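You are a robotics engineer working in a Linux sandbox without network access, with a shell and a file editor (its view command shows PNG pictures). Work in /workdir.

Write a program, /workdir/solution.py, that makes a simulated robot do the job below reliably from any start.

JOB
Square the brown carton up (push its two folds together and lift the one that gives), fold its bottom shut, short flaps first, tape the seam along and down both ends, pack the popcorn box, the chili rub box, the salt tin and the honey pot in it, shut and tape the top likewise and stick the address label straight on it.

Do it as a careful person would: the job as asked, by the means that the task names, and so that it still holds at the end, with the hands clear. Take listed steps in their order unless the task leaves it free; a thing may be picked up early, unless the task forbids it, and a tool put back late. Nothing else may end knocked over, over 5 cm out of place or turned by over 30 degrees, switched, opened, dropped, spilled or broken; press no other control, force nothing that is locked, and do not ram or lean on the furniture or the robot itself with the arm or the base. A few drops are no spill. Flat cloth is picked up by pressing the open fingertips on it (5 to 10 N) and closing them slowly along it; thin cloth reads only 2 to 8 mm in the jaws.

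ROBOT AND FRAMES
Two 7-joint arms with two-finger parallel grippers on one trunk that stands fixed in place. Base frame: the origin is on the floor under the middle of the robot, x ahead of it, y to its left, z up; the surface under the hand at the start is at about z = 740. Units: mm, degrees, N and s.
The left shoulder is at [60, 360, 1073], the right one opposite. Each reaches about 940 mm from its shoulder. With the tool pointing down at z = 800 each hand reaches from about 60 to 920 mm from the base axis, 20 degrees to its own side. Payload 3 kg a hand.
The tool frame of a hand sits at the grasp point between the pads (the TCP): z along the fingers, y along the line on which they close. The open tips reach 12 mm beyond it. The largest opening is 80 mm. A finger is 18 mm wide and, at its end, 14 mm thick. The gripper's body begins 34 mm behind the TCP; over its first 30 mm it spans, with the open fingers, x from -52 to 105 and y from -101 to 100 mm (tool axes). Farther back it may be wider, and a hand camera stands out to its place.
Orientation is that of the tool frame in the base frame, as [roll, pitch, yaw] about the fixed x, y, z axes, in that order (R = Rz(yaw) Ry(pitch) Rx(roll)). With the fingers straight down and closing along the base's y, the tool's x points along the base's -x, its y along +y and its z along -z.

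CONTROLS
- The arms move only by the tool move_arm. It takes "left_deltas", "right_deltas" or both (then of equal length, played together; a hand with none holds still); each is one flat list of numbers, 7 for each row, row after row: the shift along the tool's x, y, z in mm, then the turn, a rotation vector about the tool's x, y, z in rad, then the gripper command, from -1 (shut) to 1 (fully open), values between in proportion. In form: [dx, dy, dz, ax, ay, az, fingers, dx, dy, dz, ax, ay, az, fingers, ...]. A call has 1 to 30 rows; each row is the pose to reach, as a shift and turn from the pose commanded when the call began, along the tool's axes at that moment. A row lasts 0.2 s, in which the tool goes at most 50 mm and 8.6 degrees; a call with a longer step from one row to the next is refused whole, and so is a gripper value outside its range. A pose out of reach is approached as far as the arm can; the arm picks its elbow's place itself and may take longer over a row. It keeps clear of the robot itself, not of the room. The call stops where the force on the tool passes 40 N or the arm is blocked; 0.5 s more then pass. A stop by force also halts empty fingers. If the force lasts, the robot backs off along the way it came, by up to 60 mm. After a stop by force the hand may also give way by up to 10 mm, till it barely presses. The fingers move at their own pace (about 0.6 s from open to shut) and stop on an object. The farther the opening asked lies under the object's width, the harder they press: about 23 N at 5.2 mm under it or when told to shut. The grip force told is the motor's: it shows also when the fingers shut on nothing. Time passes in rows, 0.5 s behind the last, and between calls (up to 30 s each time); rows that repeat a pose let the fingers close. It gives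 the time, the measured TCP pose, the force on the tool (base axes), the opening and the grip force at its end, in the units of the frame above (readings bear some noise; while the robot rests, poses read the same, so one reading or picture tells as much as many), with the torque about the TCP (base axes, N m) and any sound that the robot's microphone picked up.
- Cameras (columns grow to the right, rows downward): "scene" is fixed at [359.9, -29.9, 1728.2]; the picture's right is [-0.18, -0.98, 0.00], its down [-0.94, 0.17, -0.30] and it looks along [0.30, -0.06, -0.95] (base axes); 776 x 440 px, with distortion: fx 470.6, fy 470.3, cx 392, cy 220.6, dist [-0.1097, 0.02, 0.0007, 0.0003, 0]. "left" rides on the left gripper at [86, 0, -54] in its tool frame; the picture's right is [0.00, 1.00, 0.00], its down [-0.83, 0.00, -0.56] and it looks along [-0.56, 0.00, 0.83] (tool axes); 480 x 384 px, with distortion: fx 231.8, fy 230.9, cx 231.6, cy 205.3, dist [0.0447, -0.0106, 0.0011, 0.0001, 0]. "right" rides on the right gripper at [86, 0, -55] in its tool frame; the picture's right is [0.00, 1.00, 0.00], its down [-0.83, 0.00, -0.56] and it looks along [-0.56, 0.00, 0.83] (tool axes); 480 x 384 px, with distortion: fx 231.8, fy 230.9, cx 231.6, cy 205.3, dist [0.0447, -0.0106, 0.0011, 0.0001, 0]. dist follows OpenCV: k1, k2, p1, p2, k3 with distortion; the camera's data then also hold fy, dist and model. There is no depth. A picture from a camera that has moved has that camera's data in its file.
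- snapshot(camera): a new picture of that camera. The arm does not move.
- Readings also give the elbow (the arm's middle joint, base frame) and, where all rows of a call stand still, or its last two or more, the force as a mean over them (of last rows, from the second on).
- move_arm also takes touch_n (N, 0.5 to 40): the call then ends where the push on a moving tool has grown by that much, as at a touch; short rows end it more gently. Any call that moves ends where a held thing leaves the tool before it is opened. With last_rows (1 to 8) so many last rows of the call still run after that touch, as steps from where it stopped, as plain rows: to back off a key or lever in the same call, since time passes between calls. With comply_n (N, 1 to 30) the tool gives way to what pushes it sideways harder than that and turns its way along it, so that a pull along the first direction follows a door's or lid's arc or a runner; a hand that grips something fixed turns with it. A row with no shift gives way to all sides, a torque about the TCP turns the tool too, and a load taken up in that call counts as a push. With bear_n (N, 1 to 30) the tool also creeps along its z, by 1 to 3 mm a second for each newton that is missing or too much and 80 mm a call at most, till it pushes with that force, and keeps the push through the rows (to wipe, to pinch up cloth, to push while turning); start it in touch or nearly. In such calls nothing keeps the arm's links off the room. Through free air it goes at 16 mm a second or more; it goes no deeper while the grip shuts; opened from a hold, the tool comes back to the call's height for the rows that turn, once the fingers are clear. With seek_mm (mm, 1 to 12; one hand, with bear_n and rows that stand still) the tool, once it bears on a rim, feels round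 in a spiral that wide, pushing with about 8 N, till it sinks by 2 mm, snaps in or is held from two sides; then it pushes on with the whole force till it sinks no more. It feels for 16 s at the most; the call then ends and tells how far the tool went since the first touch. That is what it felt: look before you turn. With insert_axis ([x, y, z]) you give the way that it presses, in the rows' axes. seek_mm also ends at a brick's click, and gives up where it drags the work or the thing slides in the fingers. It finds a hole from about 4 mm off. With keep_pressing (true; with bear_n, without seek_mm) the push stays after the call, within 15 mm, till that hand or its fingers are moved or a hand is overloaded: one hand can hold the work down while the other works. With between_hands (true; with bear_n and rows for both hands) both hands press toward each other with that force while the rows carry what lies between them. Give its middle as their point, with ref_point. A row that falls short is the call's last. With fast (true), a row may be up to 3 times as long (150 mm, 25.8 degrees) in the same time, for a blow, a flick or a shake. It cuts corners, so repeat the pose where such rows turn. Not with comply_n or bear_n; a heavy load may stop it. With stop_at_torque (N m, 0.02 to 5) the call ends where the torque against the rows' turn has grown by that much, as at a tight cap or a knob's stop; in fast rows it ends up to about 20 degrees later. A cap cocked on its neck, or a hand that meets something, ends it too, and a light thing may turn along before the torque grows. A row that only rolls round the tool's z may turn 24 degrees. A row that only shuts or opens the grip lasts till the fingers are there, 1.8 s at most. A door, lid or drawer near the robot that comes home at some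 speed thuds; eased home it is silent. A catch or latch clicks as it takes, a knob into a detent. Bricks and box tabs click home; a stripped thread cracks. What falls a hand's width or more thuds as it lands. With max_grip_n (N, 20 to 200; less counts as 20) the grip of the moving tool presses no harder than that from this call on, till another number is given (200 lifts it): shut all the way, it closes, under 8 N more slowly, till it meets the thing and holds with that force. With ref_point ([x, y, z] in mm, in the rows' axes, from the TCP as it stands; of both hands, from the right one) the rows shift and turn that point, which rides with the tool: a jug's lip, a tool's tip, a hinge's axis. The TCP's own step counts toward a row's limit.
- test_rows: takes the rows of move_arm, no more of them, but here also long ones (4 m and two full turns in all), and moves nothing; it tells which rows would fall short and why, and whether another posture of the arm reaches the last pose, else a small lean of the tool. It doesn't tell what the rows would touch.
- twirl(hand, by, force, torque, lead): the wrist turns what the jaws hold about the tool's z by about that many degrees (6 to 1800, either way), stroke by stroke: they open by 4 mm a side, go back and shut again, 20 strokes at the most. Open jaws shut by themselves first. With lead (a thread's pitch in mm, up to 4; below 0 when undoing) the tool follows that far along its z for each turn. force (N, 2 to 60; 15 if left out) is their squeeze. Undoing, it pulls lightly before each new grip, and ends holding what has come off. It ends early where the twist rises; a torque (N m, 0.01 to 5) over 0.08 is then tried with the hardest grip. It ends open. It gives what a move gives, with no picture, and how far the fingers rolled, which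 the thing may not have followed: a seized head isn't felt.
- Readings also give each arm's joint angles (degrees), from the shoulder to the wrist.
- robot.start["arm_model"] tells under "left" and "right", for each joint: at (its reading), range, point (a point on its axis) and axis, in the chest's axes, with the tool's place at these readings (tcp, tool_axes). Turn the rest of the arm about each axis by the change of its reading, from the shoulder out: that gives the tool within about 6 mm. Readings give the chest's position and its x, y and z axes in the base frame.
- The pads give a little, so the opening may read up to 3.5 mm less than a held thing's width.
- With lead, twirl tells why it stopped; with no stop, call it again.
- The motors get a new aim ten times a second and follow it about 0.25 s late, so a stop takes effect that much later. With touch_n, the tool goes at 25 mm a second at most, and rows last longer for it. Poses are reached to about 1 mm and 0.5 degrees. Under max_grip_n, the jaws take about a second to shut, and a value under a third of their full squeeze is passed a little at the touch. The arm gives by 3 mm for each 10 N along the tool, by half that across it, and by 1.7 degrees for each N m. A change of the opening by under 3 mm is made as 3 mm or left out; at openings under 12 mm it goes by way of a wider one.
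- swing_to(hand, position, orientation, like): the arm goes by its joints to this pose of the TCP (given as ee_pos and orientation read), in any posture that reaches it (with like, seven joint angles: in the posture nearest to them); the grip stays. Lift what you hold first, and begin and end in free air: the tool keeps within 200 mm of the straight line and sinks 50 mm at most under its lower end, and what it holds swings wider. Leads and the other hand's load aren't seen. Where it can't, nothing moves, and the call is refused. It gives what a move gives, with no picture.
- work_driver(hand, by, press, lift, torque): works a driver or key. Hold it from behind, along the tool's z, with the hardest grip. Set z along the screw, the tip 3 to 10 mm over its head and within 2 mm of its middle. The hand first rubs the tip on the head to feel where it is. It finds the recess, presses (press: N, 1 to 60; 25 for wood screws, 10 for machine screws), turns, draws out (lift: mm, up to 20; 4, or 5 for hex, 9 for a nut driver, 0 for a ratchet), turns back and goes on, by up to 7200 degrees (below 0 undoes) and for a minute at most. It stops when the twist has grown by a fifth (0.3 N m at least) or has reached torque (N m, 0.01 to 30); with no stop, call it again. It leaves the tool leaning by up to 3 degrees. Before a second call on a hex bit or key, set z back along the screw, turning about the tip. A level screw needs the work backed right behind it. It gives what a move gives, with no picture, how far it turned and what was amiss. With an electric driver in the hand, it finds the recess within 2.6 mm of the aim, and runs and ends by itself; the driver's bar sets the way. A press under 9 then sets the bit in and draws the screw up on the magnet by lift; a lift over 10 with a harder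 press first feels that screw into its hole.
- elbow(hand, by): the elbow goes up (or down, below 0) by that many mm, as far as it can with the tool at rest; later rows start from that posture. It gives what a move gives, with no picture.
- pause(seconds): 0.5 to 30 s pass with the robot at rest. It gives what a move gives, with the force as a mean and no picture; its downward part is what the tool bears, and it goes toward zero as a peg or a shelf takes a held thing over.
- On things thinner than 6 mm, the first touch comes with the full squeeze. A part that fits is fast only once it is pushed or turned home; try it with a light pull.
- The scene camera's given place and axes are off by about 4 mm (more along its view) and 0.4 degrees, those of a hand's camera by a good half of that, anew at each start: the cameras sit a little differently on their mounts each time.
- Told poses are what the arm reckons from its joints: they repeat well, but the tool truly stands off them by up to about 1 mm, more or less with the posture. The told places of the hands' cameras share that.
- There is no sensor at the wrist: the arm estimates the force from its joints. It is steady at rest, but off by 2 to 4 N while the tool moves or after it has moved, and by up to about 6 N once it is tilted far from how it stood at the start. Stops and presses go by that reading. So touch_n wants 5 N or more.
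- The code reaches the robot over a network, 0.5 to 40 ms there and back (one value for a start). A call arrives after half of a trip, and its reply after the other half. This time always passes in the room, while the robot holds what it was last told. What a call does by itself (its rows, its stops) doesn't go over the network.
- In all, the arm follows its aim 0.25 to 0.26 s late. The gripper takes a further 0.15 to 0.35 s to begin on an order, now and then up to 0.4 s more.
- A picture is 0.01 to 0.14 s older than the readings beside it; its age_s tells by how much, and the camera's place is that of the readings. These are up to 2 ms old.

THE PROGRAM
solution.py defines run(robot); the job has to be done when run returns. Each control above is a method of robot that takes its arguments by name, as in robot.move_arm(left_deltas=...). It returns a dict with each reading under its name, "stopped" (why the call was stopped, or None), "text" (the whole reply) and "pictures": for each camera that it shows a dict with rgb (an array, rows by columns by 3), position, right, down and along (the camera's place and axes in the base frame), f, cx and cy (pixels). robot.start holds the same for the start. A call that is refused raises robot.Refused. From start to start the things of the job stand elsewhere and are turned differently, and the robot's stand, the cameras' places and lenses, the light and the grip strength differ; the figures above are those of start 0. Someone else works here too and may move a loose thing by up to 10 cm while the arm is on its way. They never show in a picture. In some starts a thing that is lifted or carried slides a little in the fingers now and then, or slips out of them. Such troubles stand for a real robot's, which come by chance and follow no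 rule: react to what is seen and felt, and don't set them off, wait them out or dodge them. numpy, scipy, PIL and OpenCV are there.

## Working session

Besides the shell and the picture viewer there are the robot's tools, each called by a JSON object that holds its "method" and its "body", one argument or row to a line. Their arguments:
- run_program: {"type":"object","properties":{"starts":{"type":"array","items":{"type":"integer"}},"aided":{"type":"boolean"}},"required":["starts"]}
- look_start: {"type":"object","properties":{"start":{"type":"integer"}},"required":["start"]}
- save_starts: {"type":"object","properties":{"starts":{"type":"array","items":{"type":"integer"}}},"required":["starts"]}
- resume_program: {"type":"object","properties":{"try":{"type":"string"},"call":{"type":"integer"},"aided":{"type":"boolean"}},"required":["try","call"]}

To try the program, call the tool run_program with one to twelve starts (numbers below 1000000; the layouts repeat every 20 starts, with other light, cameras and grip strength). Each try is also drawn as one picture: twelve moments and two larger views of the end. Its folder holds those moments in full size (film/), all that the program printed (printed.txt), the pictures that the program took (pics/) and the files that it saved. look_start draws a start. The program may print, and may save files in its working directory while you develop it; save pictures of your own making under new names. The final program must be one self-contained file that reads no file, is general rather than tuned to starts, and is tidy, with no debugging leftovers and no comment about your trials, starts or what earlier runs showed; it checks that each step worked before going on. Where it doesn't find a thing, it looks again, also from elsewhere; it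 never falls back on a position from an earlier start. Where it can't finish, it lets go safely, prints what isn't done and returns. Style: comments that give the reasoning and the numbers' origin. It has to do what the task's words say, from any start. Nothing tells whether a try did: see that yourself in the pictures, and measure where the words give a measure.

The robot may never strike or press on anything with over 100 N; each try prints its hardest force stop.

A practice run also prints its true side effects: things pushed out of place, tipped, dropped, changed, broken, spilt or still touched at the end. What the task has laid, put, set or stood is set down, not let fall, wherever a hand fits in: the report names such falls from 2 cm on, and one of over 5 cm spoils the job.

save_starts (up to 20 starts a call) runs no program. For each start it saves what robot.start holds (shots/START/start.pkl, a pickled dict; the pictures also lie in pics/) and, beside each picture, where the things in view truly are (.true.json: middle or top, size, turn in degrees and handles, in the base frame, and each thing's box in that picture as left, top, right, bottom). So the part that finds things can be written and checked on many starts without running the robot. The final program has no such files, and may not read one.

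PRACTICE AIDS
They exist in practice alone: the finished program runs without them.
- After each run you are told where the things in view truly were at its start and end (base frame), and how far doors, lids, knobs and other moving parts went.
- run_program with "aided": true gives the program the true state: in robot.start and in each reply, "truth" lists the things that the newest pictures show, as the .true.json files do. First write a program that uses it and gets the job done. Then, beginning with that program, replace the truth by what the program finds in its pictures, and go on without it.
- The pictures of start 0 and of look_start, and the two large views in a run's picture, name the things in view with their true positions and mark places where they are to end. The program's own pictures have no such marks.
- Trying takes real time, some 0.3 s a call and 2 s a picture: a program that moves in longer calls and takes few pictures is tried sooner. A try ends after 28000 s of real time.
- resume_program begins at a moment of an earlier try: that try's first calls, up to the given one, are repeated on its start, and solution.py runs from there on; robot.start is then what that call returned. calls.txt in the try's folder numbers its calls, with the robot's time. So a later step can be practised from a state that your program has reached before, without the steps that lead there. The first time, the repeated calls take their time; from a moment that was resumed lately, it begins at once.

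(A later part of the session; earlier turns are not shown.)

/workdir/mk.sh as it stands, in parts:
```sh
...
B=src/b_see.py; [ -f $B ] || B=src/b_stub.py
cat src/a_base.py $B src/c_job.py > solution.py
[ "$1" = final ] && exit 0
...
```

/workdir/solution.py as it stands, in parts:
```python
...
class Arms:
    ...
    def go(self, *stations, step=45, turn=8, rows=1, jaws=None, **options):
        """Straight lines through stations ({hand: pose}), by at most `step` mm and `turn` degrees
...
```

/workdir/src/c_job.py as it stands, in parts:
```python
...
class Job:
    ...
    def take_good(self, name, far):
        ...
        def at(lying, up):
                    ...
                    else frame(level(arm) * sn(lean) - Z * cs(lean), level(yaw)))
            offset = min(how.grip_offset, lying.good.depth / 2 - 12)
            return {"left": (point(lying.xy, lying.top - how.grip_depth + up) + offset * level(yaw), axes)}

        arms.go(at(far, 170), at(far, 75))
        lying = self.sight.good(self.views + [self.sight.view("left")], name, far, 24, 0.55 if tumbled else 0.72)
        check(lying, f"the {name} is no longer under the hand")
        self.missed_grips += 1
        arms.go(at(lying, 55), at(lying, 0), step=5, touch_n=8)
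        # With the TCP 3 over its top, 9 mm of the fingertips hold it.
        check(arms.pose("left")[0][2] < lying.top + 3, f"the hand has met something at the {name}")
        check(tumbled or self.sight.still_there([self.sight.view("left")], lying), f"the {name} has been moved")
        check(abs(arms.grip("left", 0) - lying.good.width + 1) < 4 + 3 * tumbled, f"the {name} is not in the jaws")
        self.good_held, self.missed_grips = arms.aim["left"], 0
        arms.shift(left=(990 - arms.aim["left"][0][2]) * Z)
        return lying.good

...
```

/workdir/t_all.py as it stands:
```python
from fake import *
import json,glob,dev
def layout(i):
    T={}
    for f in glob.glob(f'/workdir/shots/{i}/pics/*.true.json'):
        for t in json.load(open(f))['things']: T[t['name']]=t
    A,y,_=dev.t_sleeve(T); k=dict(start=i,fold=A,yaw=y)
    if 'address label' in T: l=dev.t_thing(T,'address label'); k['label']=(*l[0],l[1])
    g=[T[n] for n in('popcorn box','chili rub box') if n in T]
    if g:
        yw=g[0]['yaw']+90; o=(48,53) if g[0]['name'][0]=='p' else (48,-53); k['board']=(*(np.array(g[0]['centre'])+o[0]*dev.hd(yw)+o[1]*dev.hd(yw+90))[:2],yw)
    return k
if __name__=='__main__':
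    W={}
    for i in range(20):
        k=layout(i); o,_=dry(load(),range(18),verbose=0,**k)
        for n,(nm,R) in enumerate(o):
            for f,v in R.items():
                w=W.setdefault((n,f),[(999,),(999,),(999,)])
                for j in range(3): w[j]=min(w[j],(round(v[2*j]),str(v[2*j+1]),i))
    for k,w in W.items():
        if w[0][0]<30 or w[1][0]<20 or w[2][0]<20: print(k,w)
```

```bash
cd /workdir && export OMP_NUM_THREADS=1 && python - <<'EOF'
p='src/c_job.py'; s=open(p).read()
a="arms.go(at(lying, 55), at(lying, 0), step=5, touch_n=8)"
assert s.count(a)==1
s=s.replace(a,"arms.go(at(lying, 55), at(lying, 0), step=3 if tumbled else 5, touch_n=8)")
open(p,'w').write(s)
EOF
./mk.sh final && awk 'length>120' solution.py; python -m pyflakes solution.py 2>/dev/null; diff solution_v8.py solution.py; timeout 200 python t_all.py 2>&1 | tail -8 | cut -c1-200; cp solution.py solution_v9.py; rm -rf src_v9; cp -r src src_v9; grep -c "dev\b" solution.py
```

```text
229,230c229
< Good = namedtuple("Good", "width depth height form colour")
< Lying = namedtuple("Lying", "xy yaw floor good")
---
> Good = namedtuple("Good", "width depth height form colour tilt", defaults=[0])
258a258,265
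> class Lying(namedtuple("Lying", "xy yaw floor good")):
>     """A good where it is seen, with the height of what it rests on."""
> 
>     @property
>     def top(self):
>         return self.floor + self.good.height
> 
> 
357c364
<     """y along its width, where the jaws are to close. A "roll" is a can on its side."""
---
>     """y along its width, where the jaws are to close. A "roll" is a can on its side, a "slant" one that leans."""
359a367,368
>     if good.form == "slant":
>         return good_shape(tipped(good), -half[1]).moved(turned(Y, good.tilt - 90) @ turned(Z, 90), middle)
382a392,398
> def rests(good):
>     """The ways in which a good comes to rest, each with a doubt that grows with its rarity, and its floor.
>     Across the board's edge a can leans by 14 to 75 degrees, with its middle about 10 higher than upright."""
>     ways = [(0, good, BOARD), (0.03, good, TABLE), (0.05, tipped(good), BOARD), (0.08, tipped(good), TABLE)]
>     return ways + [(0.1, good._replace(form="slant", tilt=tilt), TABLE + 10) for tilt in (27, 63) if good.form == "can"]
> 
> 
614c630
<         free = 0 if min(expected.long_flaps) > 80 else 2 if min(expected.long_flaps) > 30 else 4
---
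>         free = 0 if min(expected.long_flaps) > 80 else 2 if min(expected.long_flaps) > 25 else 4
666,673c682,689
<     def good(self, views, name, expected, reach):
<         """On the board or the table, upright or on its side: the more usual way wins a tie. Glare and
<         print mislead the coarse search, so each quarter of the area and each half of the turns has its own."""
<         found = [(0.72, None)]
<         for doubt, good, floor in ((0, GOODS[name], BOARD), (0.03, GOODS[name], TABLE),
<                                    (0.05, tipped(GOODS[name]), BOARD), (0.08, tipped(GOODS[name]), TABLE)):
<             shape, turn = good_shape(good, floor), 0 if good.form == "can" else 45
<             for *quarter, yaw in product((-reach / 2, reach / 2), (-reach / 2, reach / 2), {0, 2 * turn}):
---
>     def good(self, views, name, expected, reach, least=0.72):
>         """The more usual way to rest wins a tie. Glare and print mislead the coarse search, so each
>         quarter of the area and each quarter turn has its own."""
>         found = [(least, None)]
>         for doubt, good, floor in rests(GOODS[name]):
>             shape = good_shape(good, floor)
>             turn, yaws = {"can": (0, [0]), "slant": (45, [0, 90, 180, 270])}.get(good.form, (45, [0, 90]))
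>             for *quarter, yaw in product((-reach / 2, reach / 2), (-reach / 2, reach / 2), yaws):
678c694
<                 if views[0].holds(top + circle(25)).all():
---
>                 if views[-1].holds(top + circle(25)).all():
687c703
<         return here > max(0.6, elsewhere - 0.07)
---
>         return here > max(0.5, elsewhere - 0.07)
717c733
< # arm needs to reach; `across` is the TCP's place right of the seam, `floor` what the good rests on.
---
> # arm needs to reach; `across` is how far right of the seam the spot under the TCP goes, `floor` what it rests on.
719,720c735,736
< PACKING = {"popcorn box": Packing(-4, 8, 12, 22, 38, TABLE + 7), "chili rub box": Packing(11, 7, 18, 21, 7, TABLE + 7),
<            "salt tin": Packing(0, 12, 15, 20, 42, TABLE + 45), "honey pot": Packing(0, 12, 12, 12, -8, TABLE + 39)}
---
> PACKING = {"popcorn box": Packing(-4, 8, 12, 22, 43, TABLE + 7), "chili rub box": Packing(11, 7, 18, 21, 8, TABLE + 7),
>            "salt tin": Packing(0, 12, 15, 20, 44, TABLE + 45), "honey pot": Packing(0, 12, 12, 12, -8, TABLE + 39)}
1315c1331
<         top, away = point(lying.xy, lying.floor + lying.good.height), unit(min(gaps, key=np.linalg.norm))
---
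>         top, away = point(lying.xy, lying.top), unit(min(gaps, key=np.linalg.norm))
1329,1330c1345,1350
<         """Looks again from close by and once more before the jaws shut, as it may be moved meanwhile."""
<         arms, how = self.arms, PACKING[name]
---
>         """Looks again from close by and once more before the jaws shut, as it may be moved meanwhile.
>         A good that has tumbled fits its model only roughly from so near, and may lie aslant in the jaws."""
>         arms, how, missed = self.arms, PACKING[name], self.missed_grips
>         tumbled = missed > 1 or self.good_lost_at is not None
>         # A can may have rolled up to the feeder, which the hand's body clears only when it is upright.
>         least_lean = 0 if tumbled and GOODS[name].form == "can" else how.pick_lean
1334c1354
<             (arm, lean), askew = left_reach(lying.xy), (0, 40, -15)[self.missed_grips % 3]
---
>             (arm, lean), askew = left_reach(lying.xy), (0, 20, 40, -15, 100)[missed % 5]
1337c1357
<             axes = (reaching(yaw, max(how.pick_lean, lean / cs(turn))) if turn < 55
---
>             axes = (reaching(yaw, max(least_lean, lean / cs(turn))) if turn < 55
1340,1341c1360
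<             height = lying.floor + lying.good.height - how.grip_depth + up
<             return {"left": (point(lying.xy, height) + offset * level(yaw), axes)}
---
>             return {"left": (point(lying.xy, lying.top - how.grip_depth + up) + offset * level(yaw), axes)}
1344c1363
<         lying = self.sight.good(self.views + [self.sight.view("left")], name, far, 24)
---
>         lying = self.sight.good(self.views + [self.sight.view("left")], name, far, 24, 0.55 if tumbled else 0.72)
1346d1364
<         above, grip = at(lying, 36), at(lying, 0)
1348,1353c1366,1371
<         arms.go(above, step=12)
<         arms.go(grip, step=5, touch_n=8)
<         check(arms.pose("left")[0][2] < grip["left"][0][2] + 7, f"the fingers have met something at the {name}")
<         check(self.sight.still_there([self.sight.view("left")], lying), f"the {name} is not between the fingers")
<         check(abs(arms.grip("left", 0) - lying.good.width + 1) < 4, f"the {name} is not in the jaws")
<         self.good_held, self.missed_grips = grip, 0
---
>         arms.go(at(lying, 55), at(lying, 0), step=3 if tumbled else 5, touch_n=8)
>         # With the TCP 3 over its top, 9 mm of the fingertips hold it.
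>         check(arms.pose("left")[0][2] < lying.top + 3, f"the hand has met something at the {name}")
>         check(tumbled or self.sight.still_there([self.sight.view("left")], lying), f"the {name} has been moved")
>         check(abs(arms.grip("left", 0) - lying.good.width + 1) < 4 + 3 * tumbled, f"the {name} is not in the jaws")
>         self.good_held, self.missed_grips = arms.aim["left"], 0
1360a1379
>         foot = self.good_held[1].T @ Z * (how.grip_depth - good.height)  # in the hand's frame
1363,1365c1382,1383
<             across = level(box.heading - 90) * (how.across + nudge)
<             return {"left": (point(box.centre, underside + good.height - how.grip_depth) + across,
<                              reaching(box.heading - 90, how.place_lean))}
---
>             where = point(box.centre, underside) + level(box.heading - 90) * (how.across + nudge)
>             return {"left": placed(foot, where, reaching(box.heading - 90, how.place_lean))}
1379c1397
<         arms, (where, axes) = self.arms, self.good_held["left"]
---
>         arms, (where, axes) = self.arms, self.good_held
1486c1504,1505
<         check(min(self.see_box(long_flaps=(48, 48)).long_flaps) > 35, "the long flaps stand up again")
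---
>         # They rest at 40 to 55 degrees, but a flap that is seen edge on may read 10 less.
>         check(min(self.see_box(long_flaps=(48, 48)).long_flaps) > 25, "the long flaps stand up again")
1515c1534
<             if lying and self.missed_grips and self.free_good(name, lying):
---
>             if lying and self.missed_grips > 1 and self.free_good(name, lying):
1582,1583c1601,1602
<         """Gives a step seven tries, with a fresh look at the carton before each new one."""
<         for failures in range(7):
---
>         """Gives a step ten tries, with a fresh look at the carton before each new one."""
>         for failures in range(10):
    k=layout(i); o,_=dry(load(),range(18),verbose=0,**k)
                     ~~~^^^^^^^^^^^^^^^^^^^^^^^^^^^^^^^^
  File "/workdir/fake.py", line 74, in dry
    nm,s=j.steps()[i]; R.clear(); s(); out.append((nm,dict(R)))
                                  ~^^
  File "prog", line 1537, in pack
  File "prog", line 1363, in take_good
TypeError: dry.<locals>.<lambda>() takes 5 positional arguments but 6 were given
0
```

```bash
cd /workdir && ls && cmp solution.py solution_v9.py && wc solution.py && grep -n "lambda" fake.py
```

```text
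__pycache__
c_job_v1.py
dd.py
dev.py
devtail.py
fake.py
far.pkl
kin.py
legs.py
lg.sh
lg8.sh
lg9.sh
lib0.py
lying.pkl
mk.sh
mont.py
pics
runs
s1.png
s2.png
se.py
search.py
sheet.py
sheet2.py
shots
solution.py
solution_v7.py
solution_v8.py
solution_v9.py
src
src_v2
src_v3
src_v4
src_v5
src_v6
src_v7
src_v8
src_v8pre
src_v9
start0
steps.py
t1.py
t_all.py
t_b223.py
t_box.py
t_col.py
t_coll.py
t_cover.py
t_dist.py
t_fall.py
t_far.py
t_far2.py
t_far3.py
t_flap.py
t_flap2.py
t_g213.py
t_good.py
t_held.py
t_hsv.py
t_ik.py
t_ik2.py
t_ik3.py
t_k.py
t_lab.py
t_lean.py
t_lean2.py
t_lean3.py
t_mask.py
t_one.py
t_pad.py
t_pick.py
t_reach.py
t_reg.py
t_right.py
t_roll.py
t_roll2.py
t_roll3.py
t_see.py
t_show.py
t_still.py
t_sw.py
t_tape.py
t_tape2.py
t_tp.py
t_veto.py
tab.py
v
v1.png
v2.png
v3.png
v4.png
ver.py
vis0.py
vt.py
x1.py
x10.py
x11.py
x12.py
x13.py
x14.py
x15.py
x2.py
x3.py
x4.py
x5.py
x6.py
x7.py
x8.py
x9.py
x_shoot.py
 1623 11384 88254 solution.py
52:    Arms.joints=lambda self,h:Q[h]; Arms.pose=lambda self,h:self.aim[h]; Arms.force=lambda self,h:np.zeros(3)
53:    Sight.view=lambda s,c:type('V',(),{'shows':lambda s,c,p:np.ones(len(p),bool),'shows_tape':lambda s,p,a:True})()
56:    Arms.sounds=Snd(['rip','snap']); Arms.width=lambda s,h:80
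65:    Sight.sleeve,Sight.box=sleeve,box; Sight.still_there=lambda *a:True
66:    Sight.gun=lambda s,p,e: e if e.xy[1]<-650 or n['s'] else Thing(np.array(gun[:2],float),gun[2])
68:    Sight.gun_sag=lambda s:0; Sight.good=lambda s,p,name,e,r: G['Lying'](np.array(board[:2])+(G['turned'](G['Z'],board[2])@[*offs[name],0])[:2],board[2],752,G['GOODS'][name])
69:    Sight.label=lambda s,p,e,z: Thing(np.array(label[:2],float),label[2]) if z<820 else Thing(e.xy+36*G['level'](e.yaw+90)[:2],e.yaw)
```

```bash
cd /workdir && sed -i 's/Sight.good=lambda s,p,name,e,r:/Sight.good=lambda s,p,name,e,r,*a,**k:/' fake.py && export OMP_NUM_THREADS=1 && timeout 200 python t_all.py 2>&1 | tail -30; python -m pyflakes solution.py 2>&1 | head
```

```text
(1, 'overbend_sleeve') [(122, '(24, 12)', 0), (34, 'l4', 0), (8, 'l20feeder', 9)]
(2, 'stand_sleeve') [(218, '(18, 18)', 0), (26, 'r4', 0), (-2, 'r20table', 0)]
(5, 'run_tape') [(21, '(24, 0)', 0), (11, 'r4', 0), (102, 'l20feeder', 12)]
(5, 'cut_tape') [(104, '(45, 16)', 7), (12, 'r4', 0), (102, 'l20feeder', 12)]
(6, 'flip_box') [(142, '(16, 14)', 0), (20, 'l2', 2), (10, 'l25feeder', 12)]
(8, 'take_good') [(413, '(13, 18)', 9), (47, 'l2', 9), (8, 'l18feeder', 15)]
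(9, 'take_good') [(443, '(13, 18)', 2), (46, 'l7', 5), (10, 'l12goods', 0)]
(10, 'take_good') [(416, '(13, 18)', 7), (27, 'l2', 9), (14, 'l10goods', 0)]
(10, 'stow_good') [(169, '(13, 18)', 0), (19, 'l4', 0), (55, 'l18table', 0)]
(15, 'run_tape') [(21, '(24, 0)', 0), (16, 'r4', 0), (28, 'l20feeder', 12)]
(15, 'cut_tape') [(111, '(45, 16)', 1), (17, 'r4', 0), (28, 'l20feeder', 12)]
(17, 'carry_label') [(111, '(26, 43)', 13), (16, 'l4', 17), (56, 'l0table', 2)]
python3.13: No module named pyflakes
```

```bash
cd /workdir && diff solution_v8.py solution.py
```

```text
229,230c229
< Good = namedtuple("Good", "width depth height form colour")
< Lying = namedtuple("Lying", "xy yaw floor good")
---
> Good = namedtuple("Good", "width depth height form colour tilt", defaults=[0])
258a258,265
> class Lying(namedtuple("Lying", "xy yaw floor good")):
>     """A good where it is seen, with the height of what it rests on."""
> 
>     @property
>     def top(self):
>         return self.floor + self.good.height
> 
> 
357c364
<     """y along its width, where the jaws are to close. A "roll" is a can on its side."""
---
>     """y along its width, where the jaws are to close. A "roll" is a can on its side, a "slant" one that leans."""
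359a367,368
>     if good.form == "slant":
>         return good_shape(tipped(good), -half[1]).moved(turned(Y, good.tilt - 90) @ turned(Z, 90), middle)
382a392,398
> def rests(good):
>     """The ways in which a good comes to rest, each with a doubt that grows with its rarity, and its floor.
>     Across the board's edge a can leans by 14 to 75 degrees, with its middle about 10 higher than upright."""
>     ways = [(0, good, BOARD), (0.03, good, TABLE), (0.05, tipped(good), BOARD), (0.08, tipped(good), TABLE)]
>     return ways + [(0.1, good._replace(form="slant", tilt=tilt), TABLE + 10) for tilt in (27, 63) if good.form == "can"]
> 
> 
614c630
<         free = 0 if min(expected.long_flaps) > 80 else 2 if min(expected.long_flaps) > 30 else 4
---
>         free = 0 if min(expected.long_flaps) > 80 else 2 if min(expected.long_flaps) > 25 else 4
666,673c682,689
<     def good(self, views, name, expected, reach):
<         """On the board or the table, upright or on its side: the more usual way wins a tie. Glare and
<         print mislead the coarse search, so each quarter of the area and each half of the turns has its own."""
<         found = [(0.72, None)]
<         for doubt, good, floor in ((0, GOODS[name], BOARD), (0.03, GOODS[name], TABLE),
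<                                    (0.05, tipped(GOODS[name]), BOARD), (0.08, tipped(GOODS[name]), TABLE)):
<             shape, turn = good_shape(good, floor), 0 if good.form == "can" else 45
<             for *quarter, yaw in product((-reach / 2, reach / 2), (-reach / 2, reach / 2), {0, 2 * turn}):
---
>     def good(self, views, name, expected, reach, least=0.72):
>         """The more usual way to rest wins a tie. Glare and print mislead the coarse search, so each
>         quarter of the area and each quarter turn has its own."""
>         found = [(least, None)]
>         for doubt, good, floor in rests(GOODS[name]):
>             shape = good_shape(good, floor)
>             turn, yaws = {"can": (0, [0]), "slant": (45, [0, 90, 180, 270])}.get(good.form, (45, [0, 90]))
>             for *quarter, yaw in product((-reach / 2, reach / 2), (-reach / 2, reach / 2), yaws):
678c694
<                 if views[0].holds(top + circle(25)).all():
---
>                 if views[-1].holds(top + circle(25)).all():
687c703
<         return here > max(0.6, elsewhere - 0.07)
---
>         return here > max(0.5, elsewhere - 0.07)
717c733
< # arm needs to reach; `across` is the TCP's place right of the seam, `floor` what the good rests on.
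---
> # arm needs to reach; `across` is how far right of the seam the spot under the TCP goes, `floor` what it rests on.
719,720c735,736
< PACKING = {"popcorn box": Packing(-4, 8, 12, 22, 38, TABLE + 7), "chili rub box": Packing(11, 7, 18, 21, 7, TABLE + 7),
<            "salt tin": Packing(0, 12, 15, 20, 42, TABLE + 45), "honey pot": Packing(0, 12, 12, 12, -8, TABLE + 39)}
---
> PACKING = {"popcorn box": Packing(-4, 8, 12, 22, 43, TABLE + 7), "chili rub box": Packing(11, 7, 18, 21, 8, TABLE + 7),
>            "salt tin": Packing(0, 12, 15, 20, 44, TABLE + 45), "honey pot": Packing(0, 12, 12, 12, -8, TABLE + 39)}
1315c1331
<         top, away = point(lying.xy, lying.floor + lying.good.height), unit(min(gaps, key=np.linalg.norm))
---
>         top, away = point(lying.xy, lying.top), unit(min(gaps, key=np.linalg.norm))
1329,1330c1345,1350
<         """Looks again from close by and once more before the jaws shut, as it may be moved meanwhile."""
<         arms, how = self.arms, PACKING[name]
---
>         """Looks again from close by and once more before the jaws shut, as it may be moved meanwhile.
>         A good that has tumbled fits its model only roughly from so near, and may lie aslant in the jaws."""
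>         arms, how, missed = self.arms, PACKING[name], self.missed_grips
>         tumbled = missed > 1 or self.good_lost_at is not None
>         # A can may have rolled up to the feeder, which the hand's body clears only when it is upright.
>         least_lean = 0 if tumbled and GOODS[name].form == "can" else how.pick_lean
1334c1354
<             (arm, lean), askew = left_reach(lying.xy), (0, 40, -15)[self.missed_grips % 3]
---
>             (arm, lean), askew = left_reach(lying.xy), (0, 20, 40, -15, 100)[missed % 5]
1337c1357
<             axes = (reaching(yaw, max(how.pick_lean, lean / cs(turn))) if turn < 55
---
>             axes = (reaching(yaw, max(least_lean, lean / cs(turn))) if turn < 55
1340,1341c1360
<             height = lying.floor + lying.good.height - how.grip_depth + up
<             return {"left": (point(lying.xy, height) + offset * level(yaw), axes)}
---
>             return {"left": (point(lying.xy, lying.top - how.grip_depth + up) + offset * level(yaw), axes)}
1344c1363
<         lying = self.sight.good(self.views + [self.sight.view("left")], name, far, 24)
---
>         lying = self.sight.good(self.views + [self.sight.view("left")], name, far, 24, 0.55 if tumbled else 0.72)
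1346d1364
<         above, grip = at(lying, 36), at(lying, 0)
1348,1353c1366,1371
<         arms.go(above, step=12)
<         arms.go(grip, step=5, touch_n=8)
<         check(arms.pose("left")[0][2] < grip["left"][0][2] + 7, f"the fingers have met something at the {name}")
<         check(self.sight.still_there([self.sight.view("left")], lying), f"the {name} is not between the fingers")
<         check(abs(arms.grip("left", 0) - lying.good.width + 1) < 4, f"the {name} is not in the jaws")
<         self.good_held, self.missed_grips = grip, 0
---
>         arms.go(at(lying, 55), at(lying, 0), step=3 if tumbled else 5, touch_n=8)
>         # With the TCP 3 over its top, 9 mm of the fingertips hold it.
>         check(arms.pose("left")[0][2] < lying.top + 3, f"the hand has met something at the {name}")
>         check(tumbled or self.sight.still_there([self.sight.view("left")], lying), f"the {name} has been moved")
>         check(abs(arms.grip("left", 0) - lying.good.width + 1) < 4 + 3 * tumbled, f"the {name} is not in the jaws")
>         self.good_held, self.missed_grips = arms.aim["left"], 0
1360a1379
>         foot = self.good_held[1].T @ Z * (how.grip_depth - good.height)  # in the hand's frame
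1363,1365c1382,1383
<             across = level(box.heading - 90) * (how.across + nudge)
<             return {"left": (point(box.centre, underside + good.height - how.grip_depth) + across,
<                              reaching(box.heading - 90, how.place_lean))}
---
>             where = point(box.centre, underside) + level(box.heading - 90) * (how.across + nudge)
>             return {"left": placed(foot, where, reaching(box.heading - 90, how.place_lean))}
1379c1397
<         arms, (where, axes) = self.arms, self.good_held["left"]
---
>         arms, (where, axes) = self.arms, self.good_held
1486c1504,1505
<         check(min(self.see_box(long_flaps=(48, 48)).long_flaps) > 35, "the long flaps stand up again")
---
>         # They rest at 40 to 55 degrees, but a flap that is seen edge on may read 10 less.
>         check(min(self.see_box(long_flaps=(48, 48)).long_flaps) > 25, "the long flaps stand up again")
1515c1534
<             if lying and self.missed_grips and self.free_good(name, lying):
---
>             if lying and self.missed_grips > 1 and self.free_good(name, lying):
1582,1583c1601,1602
<         """Gives a step seven tries, with a fresh look at the carton before each new one."""
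<         for failures in range(7):
---
>         """Gives a step ten tries, with a fresh look at the carton before each new one."""
>         for failures in range(10):
```

{"method": "run_program", "body": {
  "starts": [236,237,238,239,240,241,242,243,244,245,246,247]
}}

```text
start 236: the program ran to its end; ended at 786 s after 384 calls; force stops 0; side effects: none; picture: runs/097_start236/film.png
truly, at the start (base frame, mm): brown carton middle [624.0, -167.0, 742.0], turned -99.0 degrees; popcorn box middle [709.0, 34.0, 771.0], turned -96.0 degrees; brown carton inside top [578.0, -160.0, 818.0], turned -99.0 degrees; chili rub box middle [721.0, 139.0, 768.0], turned -96.0 degrees; salt tin middle [805.0, 26.0, 772.0], turned -96.0 degrees; honey pot middle [816.0, 125.0, 775.0], turned -96.0 degrees; address label middle [541.0, 83.0, 815.0], turned -85.0 degrees; brown carton back bottom flap middle [510.0, -301.0, 751.0], turned to 0.0 degrees (shut 90.0, open 0.0); brown carton back wall middle [600.0, -315.0, 751.0], turned to 178.0 degrees (shut 90.0, open 0.0); label feeder middle [567.0, 85.0, 777.0], turned -85.0 degrees; brown carton front bottom flap middle [534.0, -153.0, 742.0], turned to 0.0 degrees (shut 90.0, open 0.0); brown carton left bottom flap middle [543.0, -119.0, 748.0], turned to 0.0 degrees (shut 90.0, open 0.0); brown carton back top flap middle [690.0, -330.0, 751.0], turned to 0.0 degrees (shut 90.0, open 0.0); brown carton left wall middle [630.0, -133.0, 748.0], turned to 2.0 degrees (shut 90.0, open 0.0); brown carton front top flap middle [714.0, -182.0, 742.0], turned to 0.0 degrees (shut 90.0, open 0.0); brown carton left top flap middle [716.0, -147.0, 748.0], turned to 0.0 degrees (shut 90.0, open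 0.0)
truly, at the end (base frame, mm): brown carton middle [585.0, -142.0, 795.0], turned 11.0 degrees; address label middle [595.0, -181.0, 850.0], turned -79.0 degrees; brown carton back top flap middle [609.0, -255.0, 848.0], turned to 90.2 degrees (shut 90.0, open 0.0); brown carton front top flap middle [593.0, -179.0, 848.0], turned to 90.4 degrees (shut 90.0, open 0.0); brown carton right top flap middle [673.0, -204.0, 843.0], turned to 91.6 degrees (shut 90.0, open 0.0); brown carton left top flap middle [528.0, -231.0, 842.0], turned to 92.8 degrees (shut 90.0, open 0.0); brown carton back wall middle [616.0, -292.0, 795.0], turned to 90.8 degrees (shut 90.0, open 0.0); brown carton right wall middle [711.0, -196.0, 795.0], turned to 89.2 degrees (shut 90.0, open 0.0); brown carton left wall middle [491.0, -239.0, 795.0], turned to 89.2 degrees (shut 90.0, open 0.0); label feeder middle [567.0, 85.0, 777.0], turned -85.0 degrees; red tape gun middle [651.0, -577.0, 769.0], turned -13.0 degrees
truly, parts that move: brown carton back bottom flap turns from 90 (shut) to 0 (open) degrees: 0 at the start, -0.1 to 90.4 on the way, 90 at the end; brown carton back wall turns from 90 (shut) to 0 (open) degrees: 178 at the start, 45 to 178 on the way, 90.8 at the end; brown carton front bottom flap turns from 90 (shut) to 0 (open) degrees: 0 at the start, 0 to 90.4 on the way, 90 at the end; brown carton left bottom flap turns from 90 (shut) to 0 (open) degrees: 0 at the start, 0 to 148.5 on the way, 89.7 at the end; brown carton back top flap turns from 90 (shut) to 0 (open) degrees: 0 at the start, -121.4 to 90.5 on the way, 90.2 at the end; brown carton left wall turns from 90 (shut) to 0 (open) degrees: 2 at the start, 2 to 135 on the way, 89.2 at the end; brown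 carton front top flap turns from 90 (shut) to 0 (open) degrees: 0 at the start, -121.6 to 90.5 on the way, 90.4 at the end; brown carton left top flap turns from 90 (shut) to 0 (open) degrees: 0 at the start, 0 to 153.3 on the way, 92.8 at the end
The carton is packed, taped and labelled.

start 237: the program ran to its end; ended at 778 s after 384 calls; force stops 0; side effects: none; picture: runs/097_start237/film.png
truly, at the start (base frame, mm): brown carton middle [623.0, -194.0, 742.0], turned -102.0 degrees; popcorn box middle [691.0, 44.0, 771.0], turned -94.0 degrees; brown carton inside top [577.0, -185.0, 818.0], turned -102.0 degrees; chili rub box middle [698.0, 150.0, 768.0], turned -94.0 degrees; salt tin middle [787.0, 40.0, 772.0], turned -94.0 degrees; honey pot middle [794.0, 140.0, 775.0], turned -94.0 degrees; address label middle [506.0, 85.0, 815.0], turned -97.0 degrees; label feeder middle [532.0, 82.0, 777.0], turned -97.0 degrees; brown carton back wall middle [592.0, -341.0, 751.0], turned to 178.0 degrees (shut 90.0, open 0.0); brown carton right wall middle [585.0, -376.0, 744.0], turned to 2.0 degrees (shut 90.0, open 0.0); brown carton back bottom flap middle [503.0, -323.0, 751.0], turned to 0.0 degrees (shut 90.0, open 0.0); brown carton right bottom flap middle [500.0, -358.0, 744.0], turned to -0.0 degrees (shut 90.0, open 0.0); brown carton back top flap middle [682.0, -360.0, 751.0], turned to 0.0 degrees (shut 90.0, open 0.0); brown carton right top flap middle [671.0, -393.0, 744.0], turned to -0.0 degrees (shut 90.0, open 0.0); gift board middle [743.0, 94.0, 746.0], turned -94.0 degrees; red tape gun middle [635.0, -585.0, 769.0], turned 2.0 degrees
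truly, at the end (base frame, mm): brown carton middle [583.0, -141.0, 795.0], turned 11.0 degrees; address label middle [595.0, -180.0, 850.0], turned -80.0 degrees; brown carton back top flap middle [608.0, -253.0, 848.0], turned to 90.1 degrees (shut 90.0, open 0.0); brown carton front top flap middle [590.0, -178.0, 848.0], turned to 90.4 degrees (shut 90.0, open 0.0); brown carton right top flap middle [672.0, -203.0, 844.0], turned to 90.6 degrees (shut 90.0, open 0.0); brown carton left top flap middle [527.0, -228.0, 843.0], turned to 91.7 degrees (shut 90.0, open 0.0); brown carton back wall middle [615.0, -291.0, 795.0], turned to 91.6 degrees (shut 90.0, open 0.0); brown carton left wall middle [489.0, -236.0, 795.0], turned to 88.4 degrees (shut 90.0, open 0.0); brown carton right wall middle [709.0, -195.0, 795.0], turned to 88.4 degrees (shut 90.0, open 0.0); label feeder middle [532.0, 82.0, 777.0], turned -97.0 degrees; red tape gun middle [642.0, -585.0, 769.0], turned 1.0 degrees
truly, parts that move: brown carton back wall turns from 90 (shut) to 0 (open) degrees: 178 at the start, 45 to 178 on the way, 91.6 at the end; brown carton right wall turns from 90 (shut) to 0 (open) degrees: 2 at the start, 2 to 135 on the way, 88.4 at the end; brown carton back bottom flap turns from 90 (shut) to 0 (open) degrees: 0 at the start, -0.2 to 90.3 on the way, 90 at the end; brown carton right bottom flap turns from 90 (shut) to 0 (open) degrees: -0 at the start, -0.5 to 148.9 on the way, 89.7 at the end; brown carton back top flap turns from 90 (shut) to 0 (open) degrees: 0 at the start, -122 to 90.4 on the way, 90.1 at the end; brown carton right top flap turns from 90 (shut) to 0 (open) degrees: -0 at the start, -0 to 148.8 on the way, 90.6 at the end; brown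 carton left wall turns from 90 (shut) to 0 (open) degrees: 2 at the start, 2 to 135 on the way, 88.4 at the end; brown carton left top flap turns from 90 (shut) to 0 (open) degrees: 0 at the start, 0 to 151.7 on the way, 91.7 at the end
The carton is packed, taped and labelled.

start 238: the program ran to its end; ended at 806 s after 399 calls; force stops 0; side effects: none; picture: runs/097_start238/film.png
truly, at the start (base frame, mm): brown carton middle [585.0, -218.0, 742.0], turned -96.0 degrees; popcorn box middle [695.0, 21.0, 771.0], turned -101.0 degrees; brown carton inside top [538.0, -213.0, 818.0], turned -96.0 degrees; chili rub box middle [715.0, 125.0, 768.0], turned -101.0 degrees; salt tin middle [790.0, 6.0, 772.0], turned -101.0 degrees; honey pot middle [809.0, 104.0, 775.0], turned -101.0 degrees; address label middle [529.0, 35.0, 815.0], turned -99.0 degrees; brown carton front bottom flap middle [494.0, -209.0, 742.0], turned to 0.0 degrees (shut 90.0, open 0.0); brown carton left bottom flap middle [501.0, -174.0, 748.0], turned to 0.0 degrees (shut 90.0, open 0.0); brown carton left wall middle [588.0, -183.0, 748.0], turned to 2.0 degrees (shut 90.0, open 0.0); brown carton back bottom flap middle [478.0, -358.0, 751.0], turned to 0.0 degrees (shut 90.0, open 0.0); brown carton back wall middle [569.0, -367.0, 751.0], turned to 178.0 degrees (shut 90.0, open 0.0); label feeder middle [554.0, 31.0, 777.0], turned -99.0 degrees; brown carton right bottom flap middle [478.0, -393.0, 744.0], turned to -0.0 degrees (shut 90.0, open 0.0); brown carton right wall middle [565.0, -402.0, 744.0], turned to 2.0 degrees (shut 90.0, open 0.0); brown carton left top flap middle [675.0, -192.0, 748.0], turned to 0.0 degrees (shut 90.0, open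 0.0)
truly, at the end (base frame, mm): brown carton middle [588.0, -141.0, 795.0], turned 11.0 degrees; address label middle [596.0, -181.0, 850.0], turned -80.0 degrees; brown carton front top flap middle [595.0, -179.0, 848.0], turned to 90.4 degrees (shut 90.0, open 0.0); brown carton back top flap middle [611.0, -254.0, 848.0], turned to 90.2 degrees (shut 90.0, open 0.0); brown carton right top flap middle [675.0, -203.0, 843.0], turned to 91.0 degrees (shut 90.0, open 0.0); brown carton left top flap middle [531.0, -230.0, 843.0], turned to 91.8 degrees (shut 90.0, open 0.0); brown carton back wall middle [618.0, -292.0, 795.0], turned to 90.8 degrees (shut 90.0, open 0.0); brown carton right wall middle [713.0, -196.0, 795.0], turned to 89.2 degrees (shut 90.0, open 0.0); brown carton left wall middle [493.0, -237.0, 795.0], turned to 89.2 degrees (shut 90.0, open 0.0); label feeder middle [554.0, 31.0, 777.0], turned -99.0 degrees
truly, parts that move: brown carton front bottom flap turns from 90 (shut) to 0 (open) degrees: 0 at the start, 0 to 90.4 on the way, 90 at the end; brown carton left bottom flap turns from 90 (shut) to 0 (open) degrees: 0 at the start, 0 to 151.6 on the way, 89.7 at the end; brown carton left wall turns from 90 (shut) to 0 (open) degrees: 2 at the start, 2 to 135 on the way, 89.2 at the end; brown carton back bottom flap turns from 90 (shut) to 0 (open) degrees: 0 at the start, 0 to 90.4 on the way, 90 at the end; brown carton back wall turns from 90 (shut) to 0 (open) degrees: 178 at the start, 45 to 178 on the way, 90.8 at the end; brown carton right bottom flap turns from 90 (shut) to 0 (open) degrees: -0 at the start, -0.5 to 148.5 on the way, 89.7 at the end; brown carton right wall turns from 90 (shut) to 0 (open) degrees: 2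 at the start, 2 to 135 on the way, 89.2 at the end; brown carton left top flap turns from 90 (shut) to 0 (open) degrees: 0 at the start, 0 to 151.5 on the way, 91.8 at the end
Trouble as I pack the salt tin: the salt tin is no longer under the hand
The carton is packed, taped and labelled.

start 239: the program ran to its end; ended at 763 s after 382 calls; force stops 0; side effects: none; picture: runs/097_start239/film.png
truly, at the start (base frame, mm): brown carton middle [658.0, -201.0, 742.0], turned -83.0 degrees; popcorn box middle [705.0, 30.0, 771.0], turned -96.0 degrees; brown carton inside top [612.0, -206.0, 818.0], turned -83.0 degrees; chili rub box middle [716.0, 135.0, 768.0], turned -96.0 degrees; salt tin middle [801.0, 23.0, 772.0], turned -96.0 degrees; honey pot middle [812.0, 122.0, 775.0], turned -96.0 degrees; address label middle [525.0, 31.0, 815.0], turned -82.0 degrees; label feeder middle [551.0, 35.0, 777.0], turned -82.0 degrees; brown carton back bottom flap middle [585.0, -360.0, 751.0], turned to 0.0 degrees (shut 90.0, open 0.0); brown carton front bottom flap middle [568.0, -211.0, 742.0], turned to 0.0 degrees (shut 90.0, open 0.0); gift board middle [758.0, 77.0, 746.0], turned -96.0 degrees; brown carton left bottom flap middle [567.0, -176.0, 748.0], turned to 0.0 degrees (shut 90.0, open 0.0); brown carton right bottom flap middle [593.0, -395.0, 744.0], turned to -0.0 degrees (shut 90.0, open 0.0); brown carton back wall middle [676.0, -350.0, 751.0], turned to 178.0 degrees (shut 90.0, open 0.0); brown carton left wall middle [654.0, -166.0, 748.0], turned to 2.0 degrees (shut 90.0, open 0.0); brown carton right wall middle [680.0, -385.0, 744.0], turned to 2.0 degrees (shut 90.0, open 0.0)
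truly, at the end (base frame, mm): brown carton middle [583.0, -141.0, 795.0], turned 11.0 degrees; address label middle [592.0, -181.0, 850.0], turned -79.0 degrees; brown carton back top flap middle [609.0, -254.0, 848.0], turned to 90.2 degrees (shut 90.0, open 0.0); brown carton front top flap middle [591.0, -179.0, 848.0], turned to 90.4 degrees (shut 90.0, open 0.0); brown carton right top flap middle [672.0, -203.0, 843.0], turned to 91.7 degrees (shut 90.0, open 0.0); brown carton left top flap middle [527.0, -230.0, 842.0], turned to 93.4 degrees (shut 90.0, open 0.0); brown carton back wall middle [616.0, -292.0, 795.0], turned to 91.0 degrees (shut 90.0, open 0.0); brown carton left wall middle [490.0, -238.0, 795.0], turned to 89.0 degrees (shut 90.0, open 0.0); brown carton right wall middle [709.0, -195.0, 795.0], turned to 89.0 degrees (shut 90.0, open 0.0); label feeder middle [551.0, 35.0, 777.0], turned -82.0 degrees; red tape gun middle [640.0, -578.0, 769.0], turned -4.0 degrees
truly, parts that move: brown carton back bottom flap turns from 90 (shut) to 0 (open) degrees: 0 at the start, 0 to 90.4 on the way, 90 at the end; brown carton front bottom flap turns from 90 (shut) to 0 (open) degrees: 0 at the start, 0 to 90.4 on the way, 90 at the end; brown carton left bottom flap turns from 90 (shut) to 0 (open) degrees: 0 at the start, 0 to 147 on the way, 89.7 at the end; brown carton right bottom flap turns from 90 (shut) to 0 (open) degrees: -0 at the start, -0.6 to 153.8 on the way, 89.7 at the end; brown carton back wall turns from 90 (shut) to 0 (open) degrees: 178 at the start, 45 to 178 on the way, 91 at the end; brown carton left wall turns from 90 (shut) to 0 (open) degrees: 2 at the start, 2 to 135 on the way, 89 at the end; brown carton right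 wall turns from 90 (shut) to 0 (open) degrees: 2 at the start, 2 to 135 on the way, 89 at the end; brown carton right top flap turns from 90 (shut) to 0 (open) degrees: -0 at the start, -0 to 147.6 on the way, 91.7 at the end
The carton is packed, taped and labelled.

start 240: the program ran to its end; ended at 773 s after 384 calls; force stops 0; side effects: none; picture: runs/097_start240/film.png
truly, at the start (base frame, mm): brown carton middle [613.0, -196.0, 742.0], turned -108.0 degrees; popcorn box middle [704.0, 40.0, 771.0], turned -89.0 degrees; brown carton inside top [568.0, -181.0, 818.0], turned -108.0 degrees; chili rub box middle [703.0, 146.0, 768.0], turned -89.0 degrees; salt tin middle [800.0, 45.0, 772.0], turned -89.0 degrees; honey pot middle [799.0, 145.0, 775.0], turned -89.0 degrees; address label middle [541.0, 80.0, 815.0], turned -101.0 degrees; brown carton back wall middle [568.0, -339.0, 751.0], turned to 178.0 degrees (shut 90.0, open 0.0); brown carton right wall middle [557.0, -372.0, 744.0], turned to 2.0 degrees (shut 90.0, open 0.0); brown carton back top flap middle [655.0, -366.0, 751.0], turned to 0.0 degrees (shut 90.0, open 0.0); brown carton back bottom flap middle [481.0, -311.0, 751.0], turned to 0.0 degrees (shut 90.0, open 0.0); brown carton right top flap middle [640.0, -399.0, 744.0], turned to -0.0 degrees (shut 90.0, open 0.0); brown carton right bottom flap middle [474.0, -346.0, 744.0], turned to -0.0 degrees (shut 90.0, open 0.0); label feeder middle [566.0, 75.0, 777.0], turned -101.0 degrees; brown carton front top flap middle [700.0, -223.0, 742.0], turned to 0.0 degrees (shut 90.0, open 0.0); brown carton front bottom flap middle [526.0, -168.0, 742.0], turned to 0.0 degrees (shut 90.0, open 0.0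)
truly, at the end (base frame, mm): brown carton middle [586.0, -140.0, 795.0], turned 11.0 degrees; address label middle [598.0, -182.0, 850.0], turned -79.0 degrees; brown carton front top flap middle [594.0, -177.0, 848.0], turned to 90.4 degrees (shut 90.0, open 0.0); brown carton back top flap middle [611.0, -253.0, 848.0], turned to 90.1 degrees (shut 90.0, open 0.0); brown carton right top flap middle [674.0, -202.0, 843.0], turned to 91.7 degrees (shut 90.0, open 0.0); brown carton left top flap middle [530.0, -229.0, 843.0], turned to 91.9 degrees (shut 90.0, open 0.0); brown carton back wall middle [618.0, -290.0, 795.0], turned to 91.0 degrees (shut 90.0, open 0.0); brown carton right wall middle [712.0, -194.0, 795.0], turned to 89.0 degrees (shut 90.0, open 0.0); brown carton left wall middle [492.0, -237.0, 795.0], turned to 89.0 degrees (shut 90.0, open 0.0); label feeder middle [566.0, 75.0, 777.0], turned -101.0 degrees; red tape gun middle [664.0, -579.0, 769.0], turned 1.0 degrees
truly, parts that move: brown carton back wall turns from 90 (shut) to 0 (open) degrees: 178 at the start, 45 to 178 on the way, 91 at the end; brown carton right wall turns from 90 (shut) to 0 (open) degrees: 2 at the start, 2 to 135 on the way, 89 at the end; brown carton back top flap turns from 90 (shut) to 0 (open) degrees: 0 at the start, -121.3 to 90.4 on the way, 90.1 at the end; brown carton back bottom flap turns from 90 (shut) to 0 (open) degrees: 0 at the start, -0.1 to 90.4 on the way, 90 at the end; brown carton right top flap turns from 90 (shut) to 0 (open) degrees: -0 at the start, -0 to 151.4 on the way, 91.7 at the end; brown carton right bottom flap turns from 90 (shut) to 0 (open) degrees: -0 at the start, -0.4 to 156.6 on the way, 89.7 at the end; brown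 carton front top flap turns from 90 (shut) to 0 (open) degrees: 0 at the start, -122.5 to 90.4 on the way, 90.4 at the end; brown carton front bottom flap turns from 90 (shut) to 0 (open) degrees: 0 at the start, 0 to 90.4 on the way, 90 at the end
The carton is packed, taped and labelled.

start 241: the program ran to its end; ended at 904 s after 467 calls; force stops 0; side effects: none; picture: runs/097_start241/film.png
truly, at the start (base frame, mm): brown carton middle [680.0, -177.0, 742.0], turned -110.0 degrees; popcorn box middle [706.0, 23.0, 771.0], turned -94.0 degrees; brown carton inside top [636.0, -161.0, 818.0], turned -110.0 degrees; chili rub box middle [714.0, 129.0, 768.0], turned -94.0 degrees; salt tin middle [802.0, 19.0, 772.0], turned -94.0 degrees; honey pot middle [809.0, 119.0, 775.0], turned -94.0 degrees; address label middle [532.0, 60.0, 815.0], turned -76.0 degrees; brown carton back bottom flap middle [543.0, -287.0, 751.0], turned to 0.0 degrees (shut 90.0, open 0.0); brown carton front bottom flap middle [594.0, -146.0, 742.0], turned to 0.0 degrees (shut 90.0, open 0.0); brown carton back wall middle [628.0, -318.0, 751.0], turned to 178.0 degrees (shut 90.0, open 0.0); brown carton left bottom flap middle [610.0, -114.0, 748.0], turned to 0.0 degrees (shut 90.0, open 0.0); brown carton right wall middle [616.0, -351.0, 744.0], turned to 2.0 degrees (shut 90.0, open 0.0); label feeder middle [557.0, 66.0, 777.0], turned -76.0 degrees; brown carton left wall middle [692.0, -144.0, 748.0], turned to 2.0 degrees (shut 90.0, open 0.0); brown carton back top flap middle [714.0, -349.0, 751.0], turned to 0.0 degrees (shut 90.0, open 0.0); brown carton front top flap middle [766.0, -209.0, 742.0], turned to 0.0 degrees (shut 90.0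, open 0.0)
truly, at the end (base frame, mm): brown carton middle [587.0, -139.0, 795.0], turned 11.0 degrees; address label middle [599.0, -179.0, 850.0], turned -79.0 degrees; brown carton front top flap middle [594.0, -177.0, 848.0], turned to 90.4 degrees (shut 90.0, open 0.0); brown carton back top flap middle [613.0, -252.0, 848.0], turned to 90.1 degrees (shut 90.0, open 0.0); brown carton right top flap middle [676.0, -201.0, 844.0], turned to 90.6 degrees (shut 90.0, open 0.0); brown carton left top flap middle [531.0, -228.0, 843.0], turned to 92.0 degrees (shut 90.0, open 0.0); brown carton back wall middle [620.0, -289.0, 795.0], turned to 91.7 degrees (shut 90.0, open 0.0); brown carton right wall middle [713.0, -193.0, 795.0], turned to 88.3 degrees (shut 90.0, open 0.0); brown carton left wall middle [494.0, -236.0, 795.0], turned to 88.3 degrees (shut 90.0, open 0.0); label feeder middle [557.0, 66.0, 777.0], turned -76.0 degrees; red tape gun middle [659.0, -590.0, 769.0], turned 15.0 degrees
truly, parts that move: brown carton back bottom flap turns from 90 (shut) to 0 (open) degrees: 0 at the start, 0 to 90.4 on the way, 90 at the end; brown carton front bottom flap turns from 90 (shut) to 0 (open) degrees: 0 at the start, 0 to 90.4 on the way, 90 at the end; brown carton back wall turns from 90 (shut) to 0 (open) degrees: 178 at the start, 45 to 178 on the way, 91.7 at the end; brown carton left bottom flap turns from 90 (shut) to 0 (open) degrees: 0 at the start, 0 to 151.1 on the way, 89.7 at the end; brown carton right wall turns from 90 (shut) to 0 (open) degrees: 2 at the start, 2 to 135 on the way, 88.3 at the end; brown carton left wall turns from 90 (shut) to 0 (open) degrees: 2 at the start, 2 to 135 on the way, 88.3 at the end; brown carton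 back top flap turns from 90 (shut) to 0 (open) degrees: 0 at the start, -122.4 to 90.4 on the way, 90.1 at the end; brown carton front top flap turns from 90 (shut) to 0 (open) degrees: 0 at the start, -121.4 to 90.4 on the way, 90.4 at the end
Trouble as I tape the top: the tape does not run along the seam and down both ends
The carton is packed, taped and labelled.

start 242: the program ran to its end; ended at 784 s after 388 calls; force stops 0; side effects: none; picture: runs/097_start242/film.png
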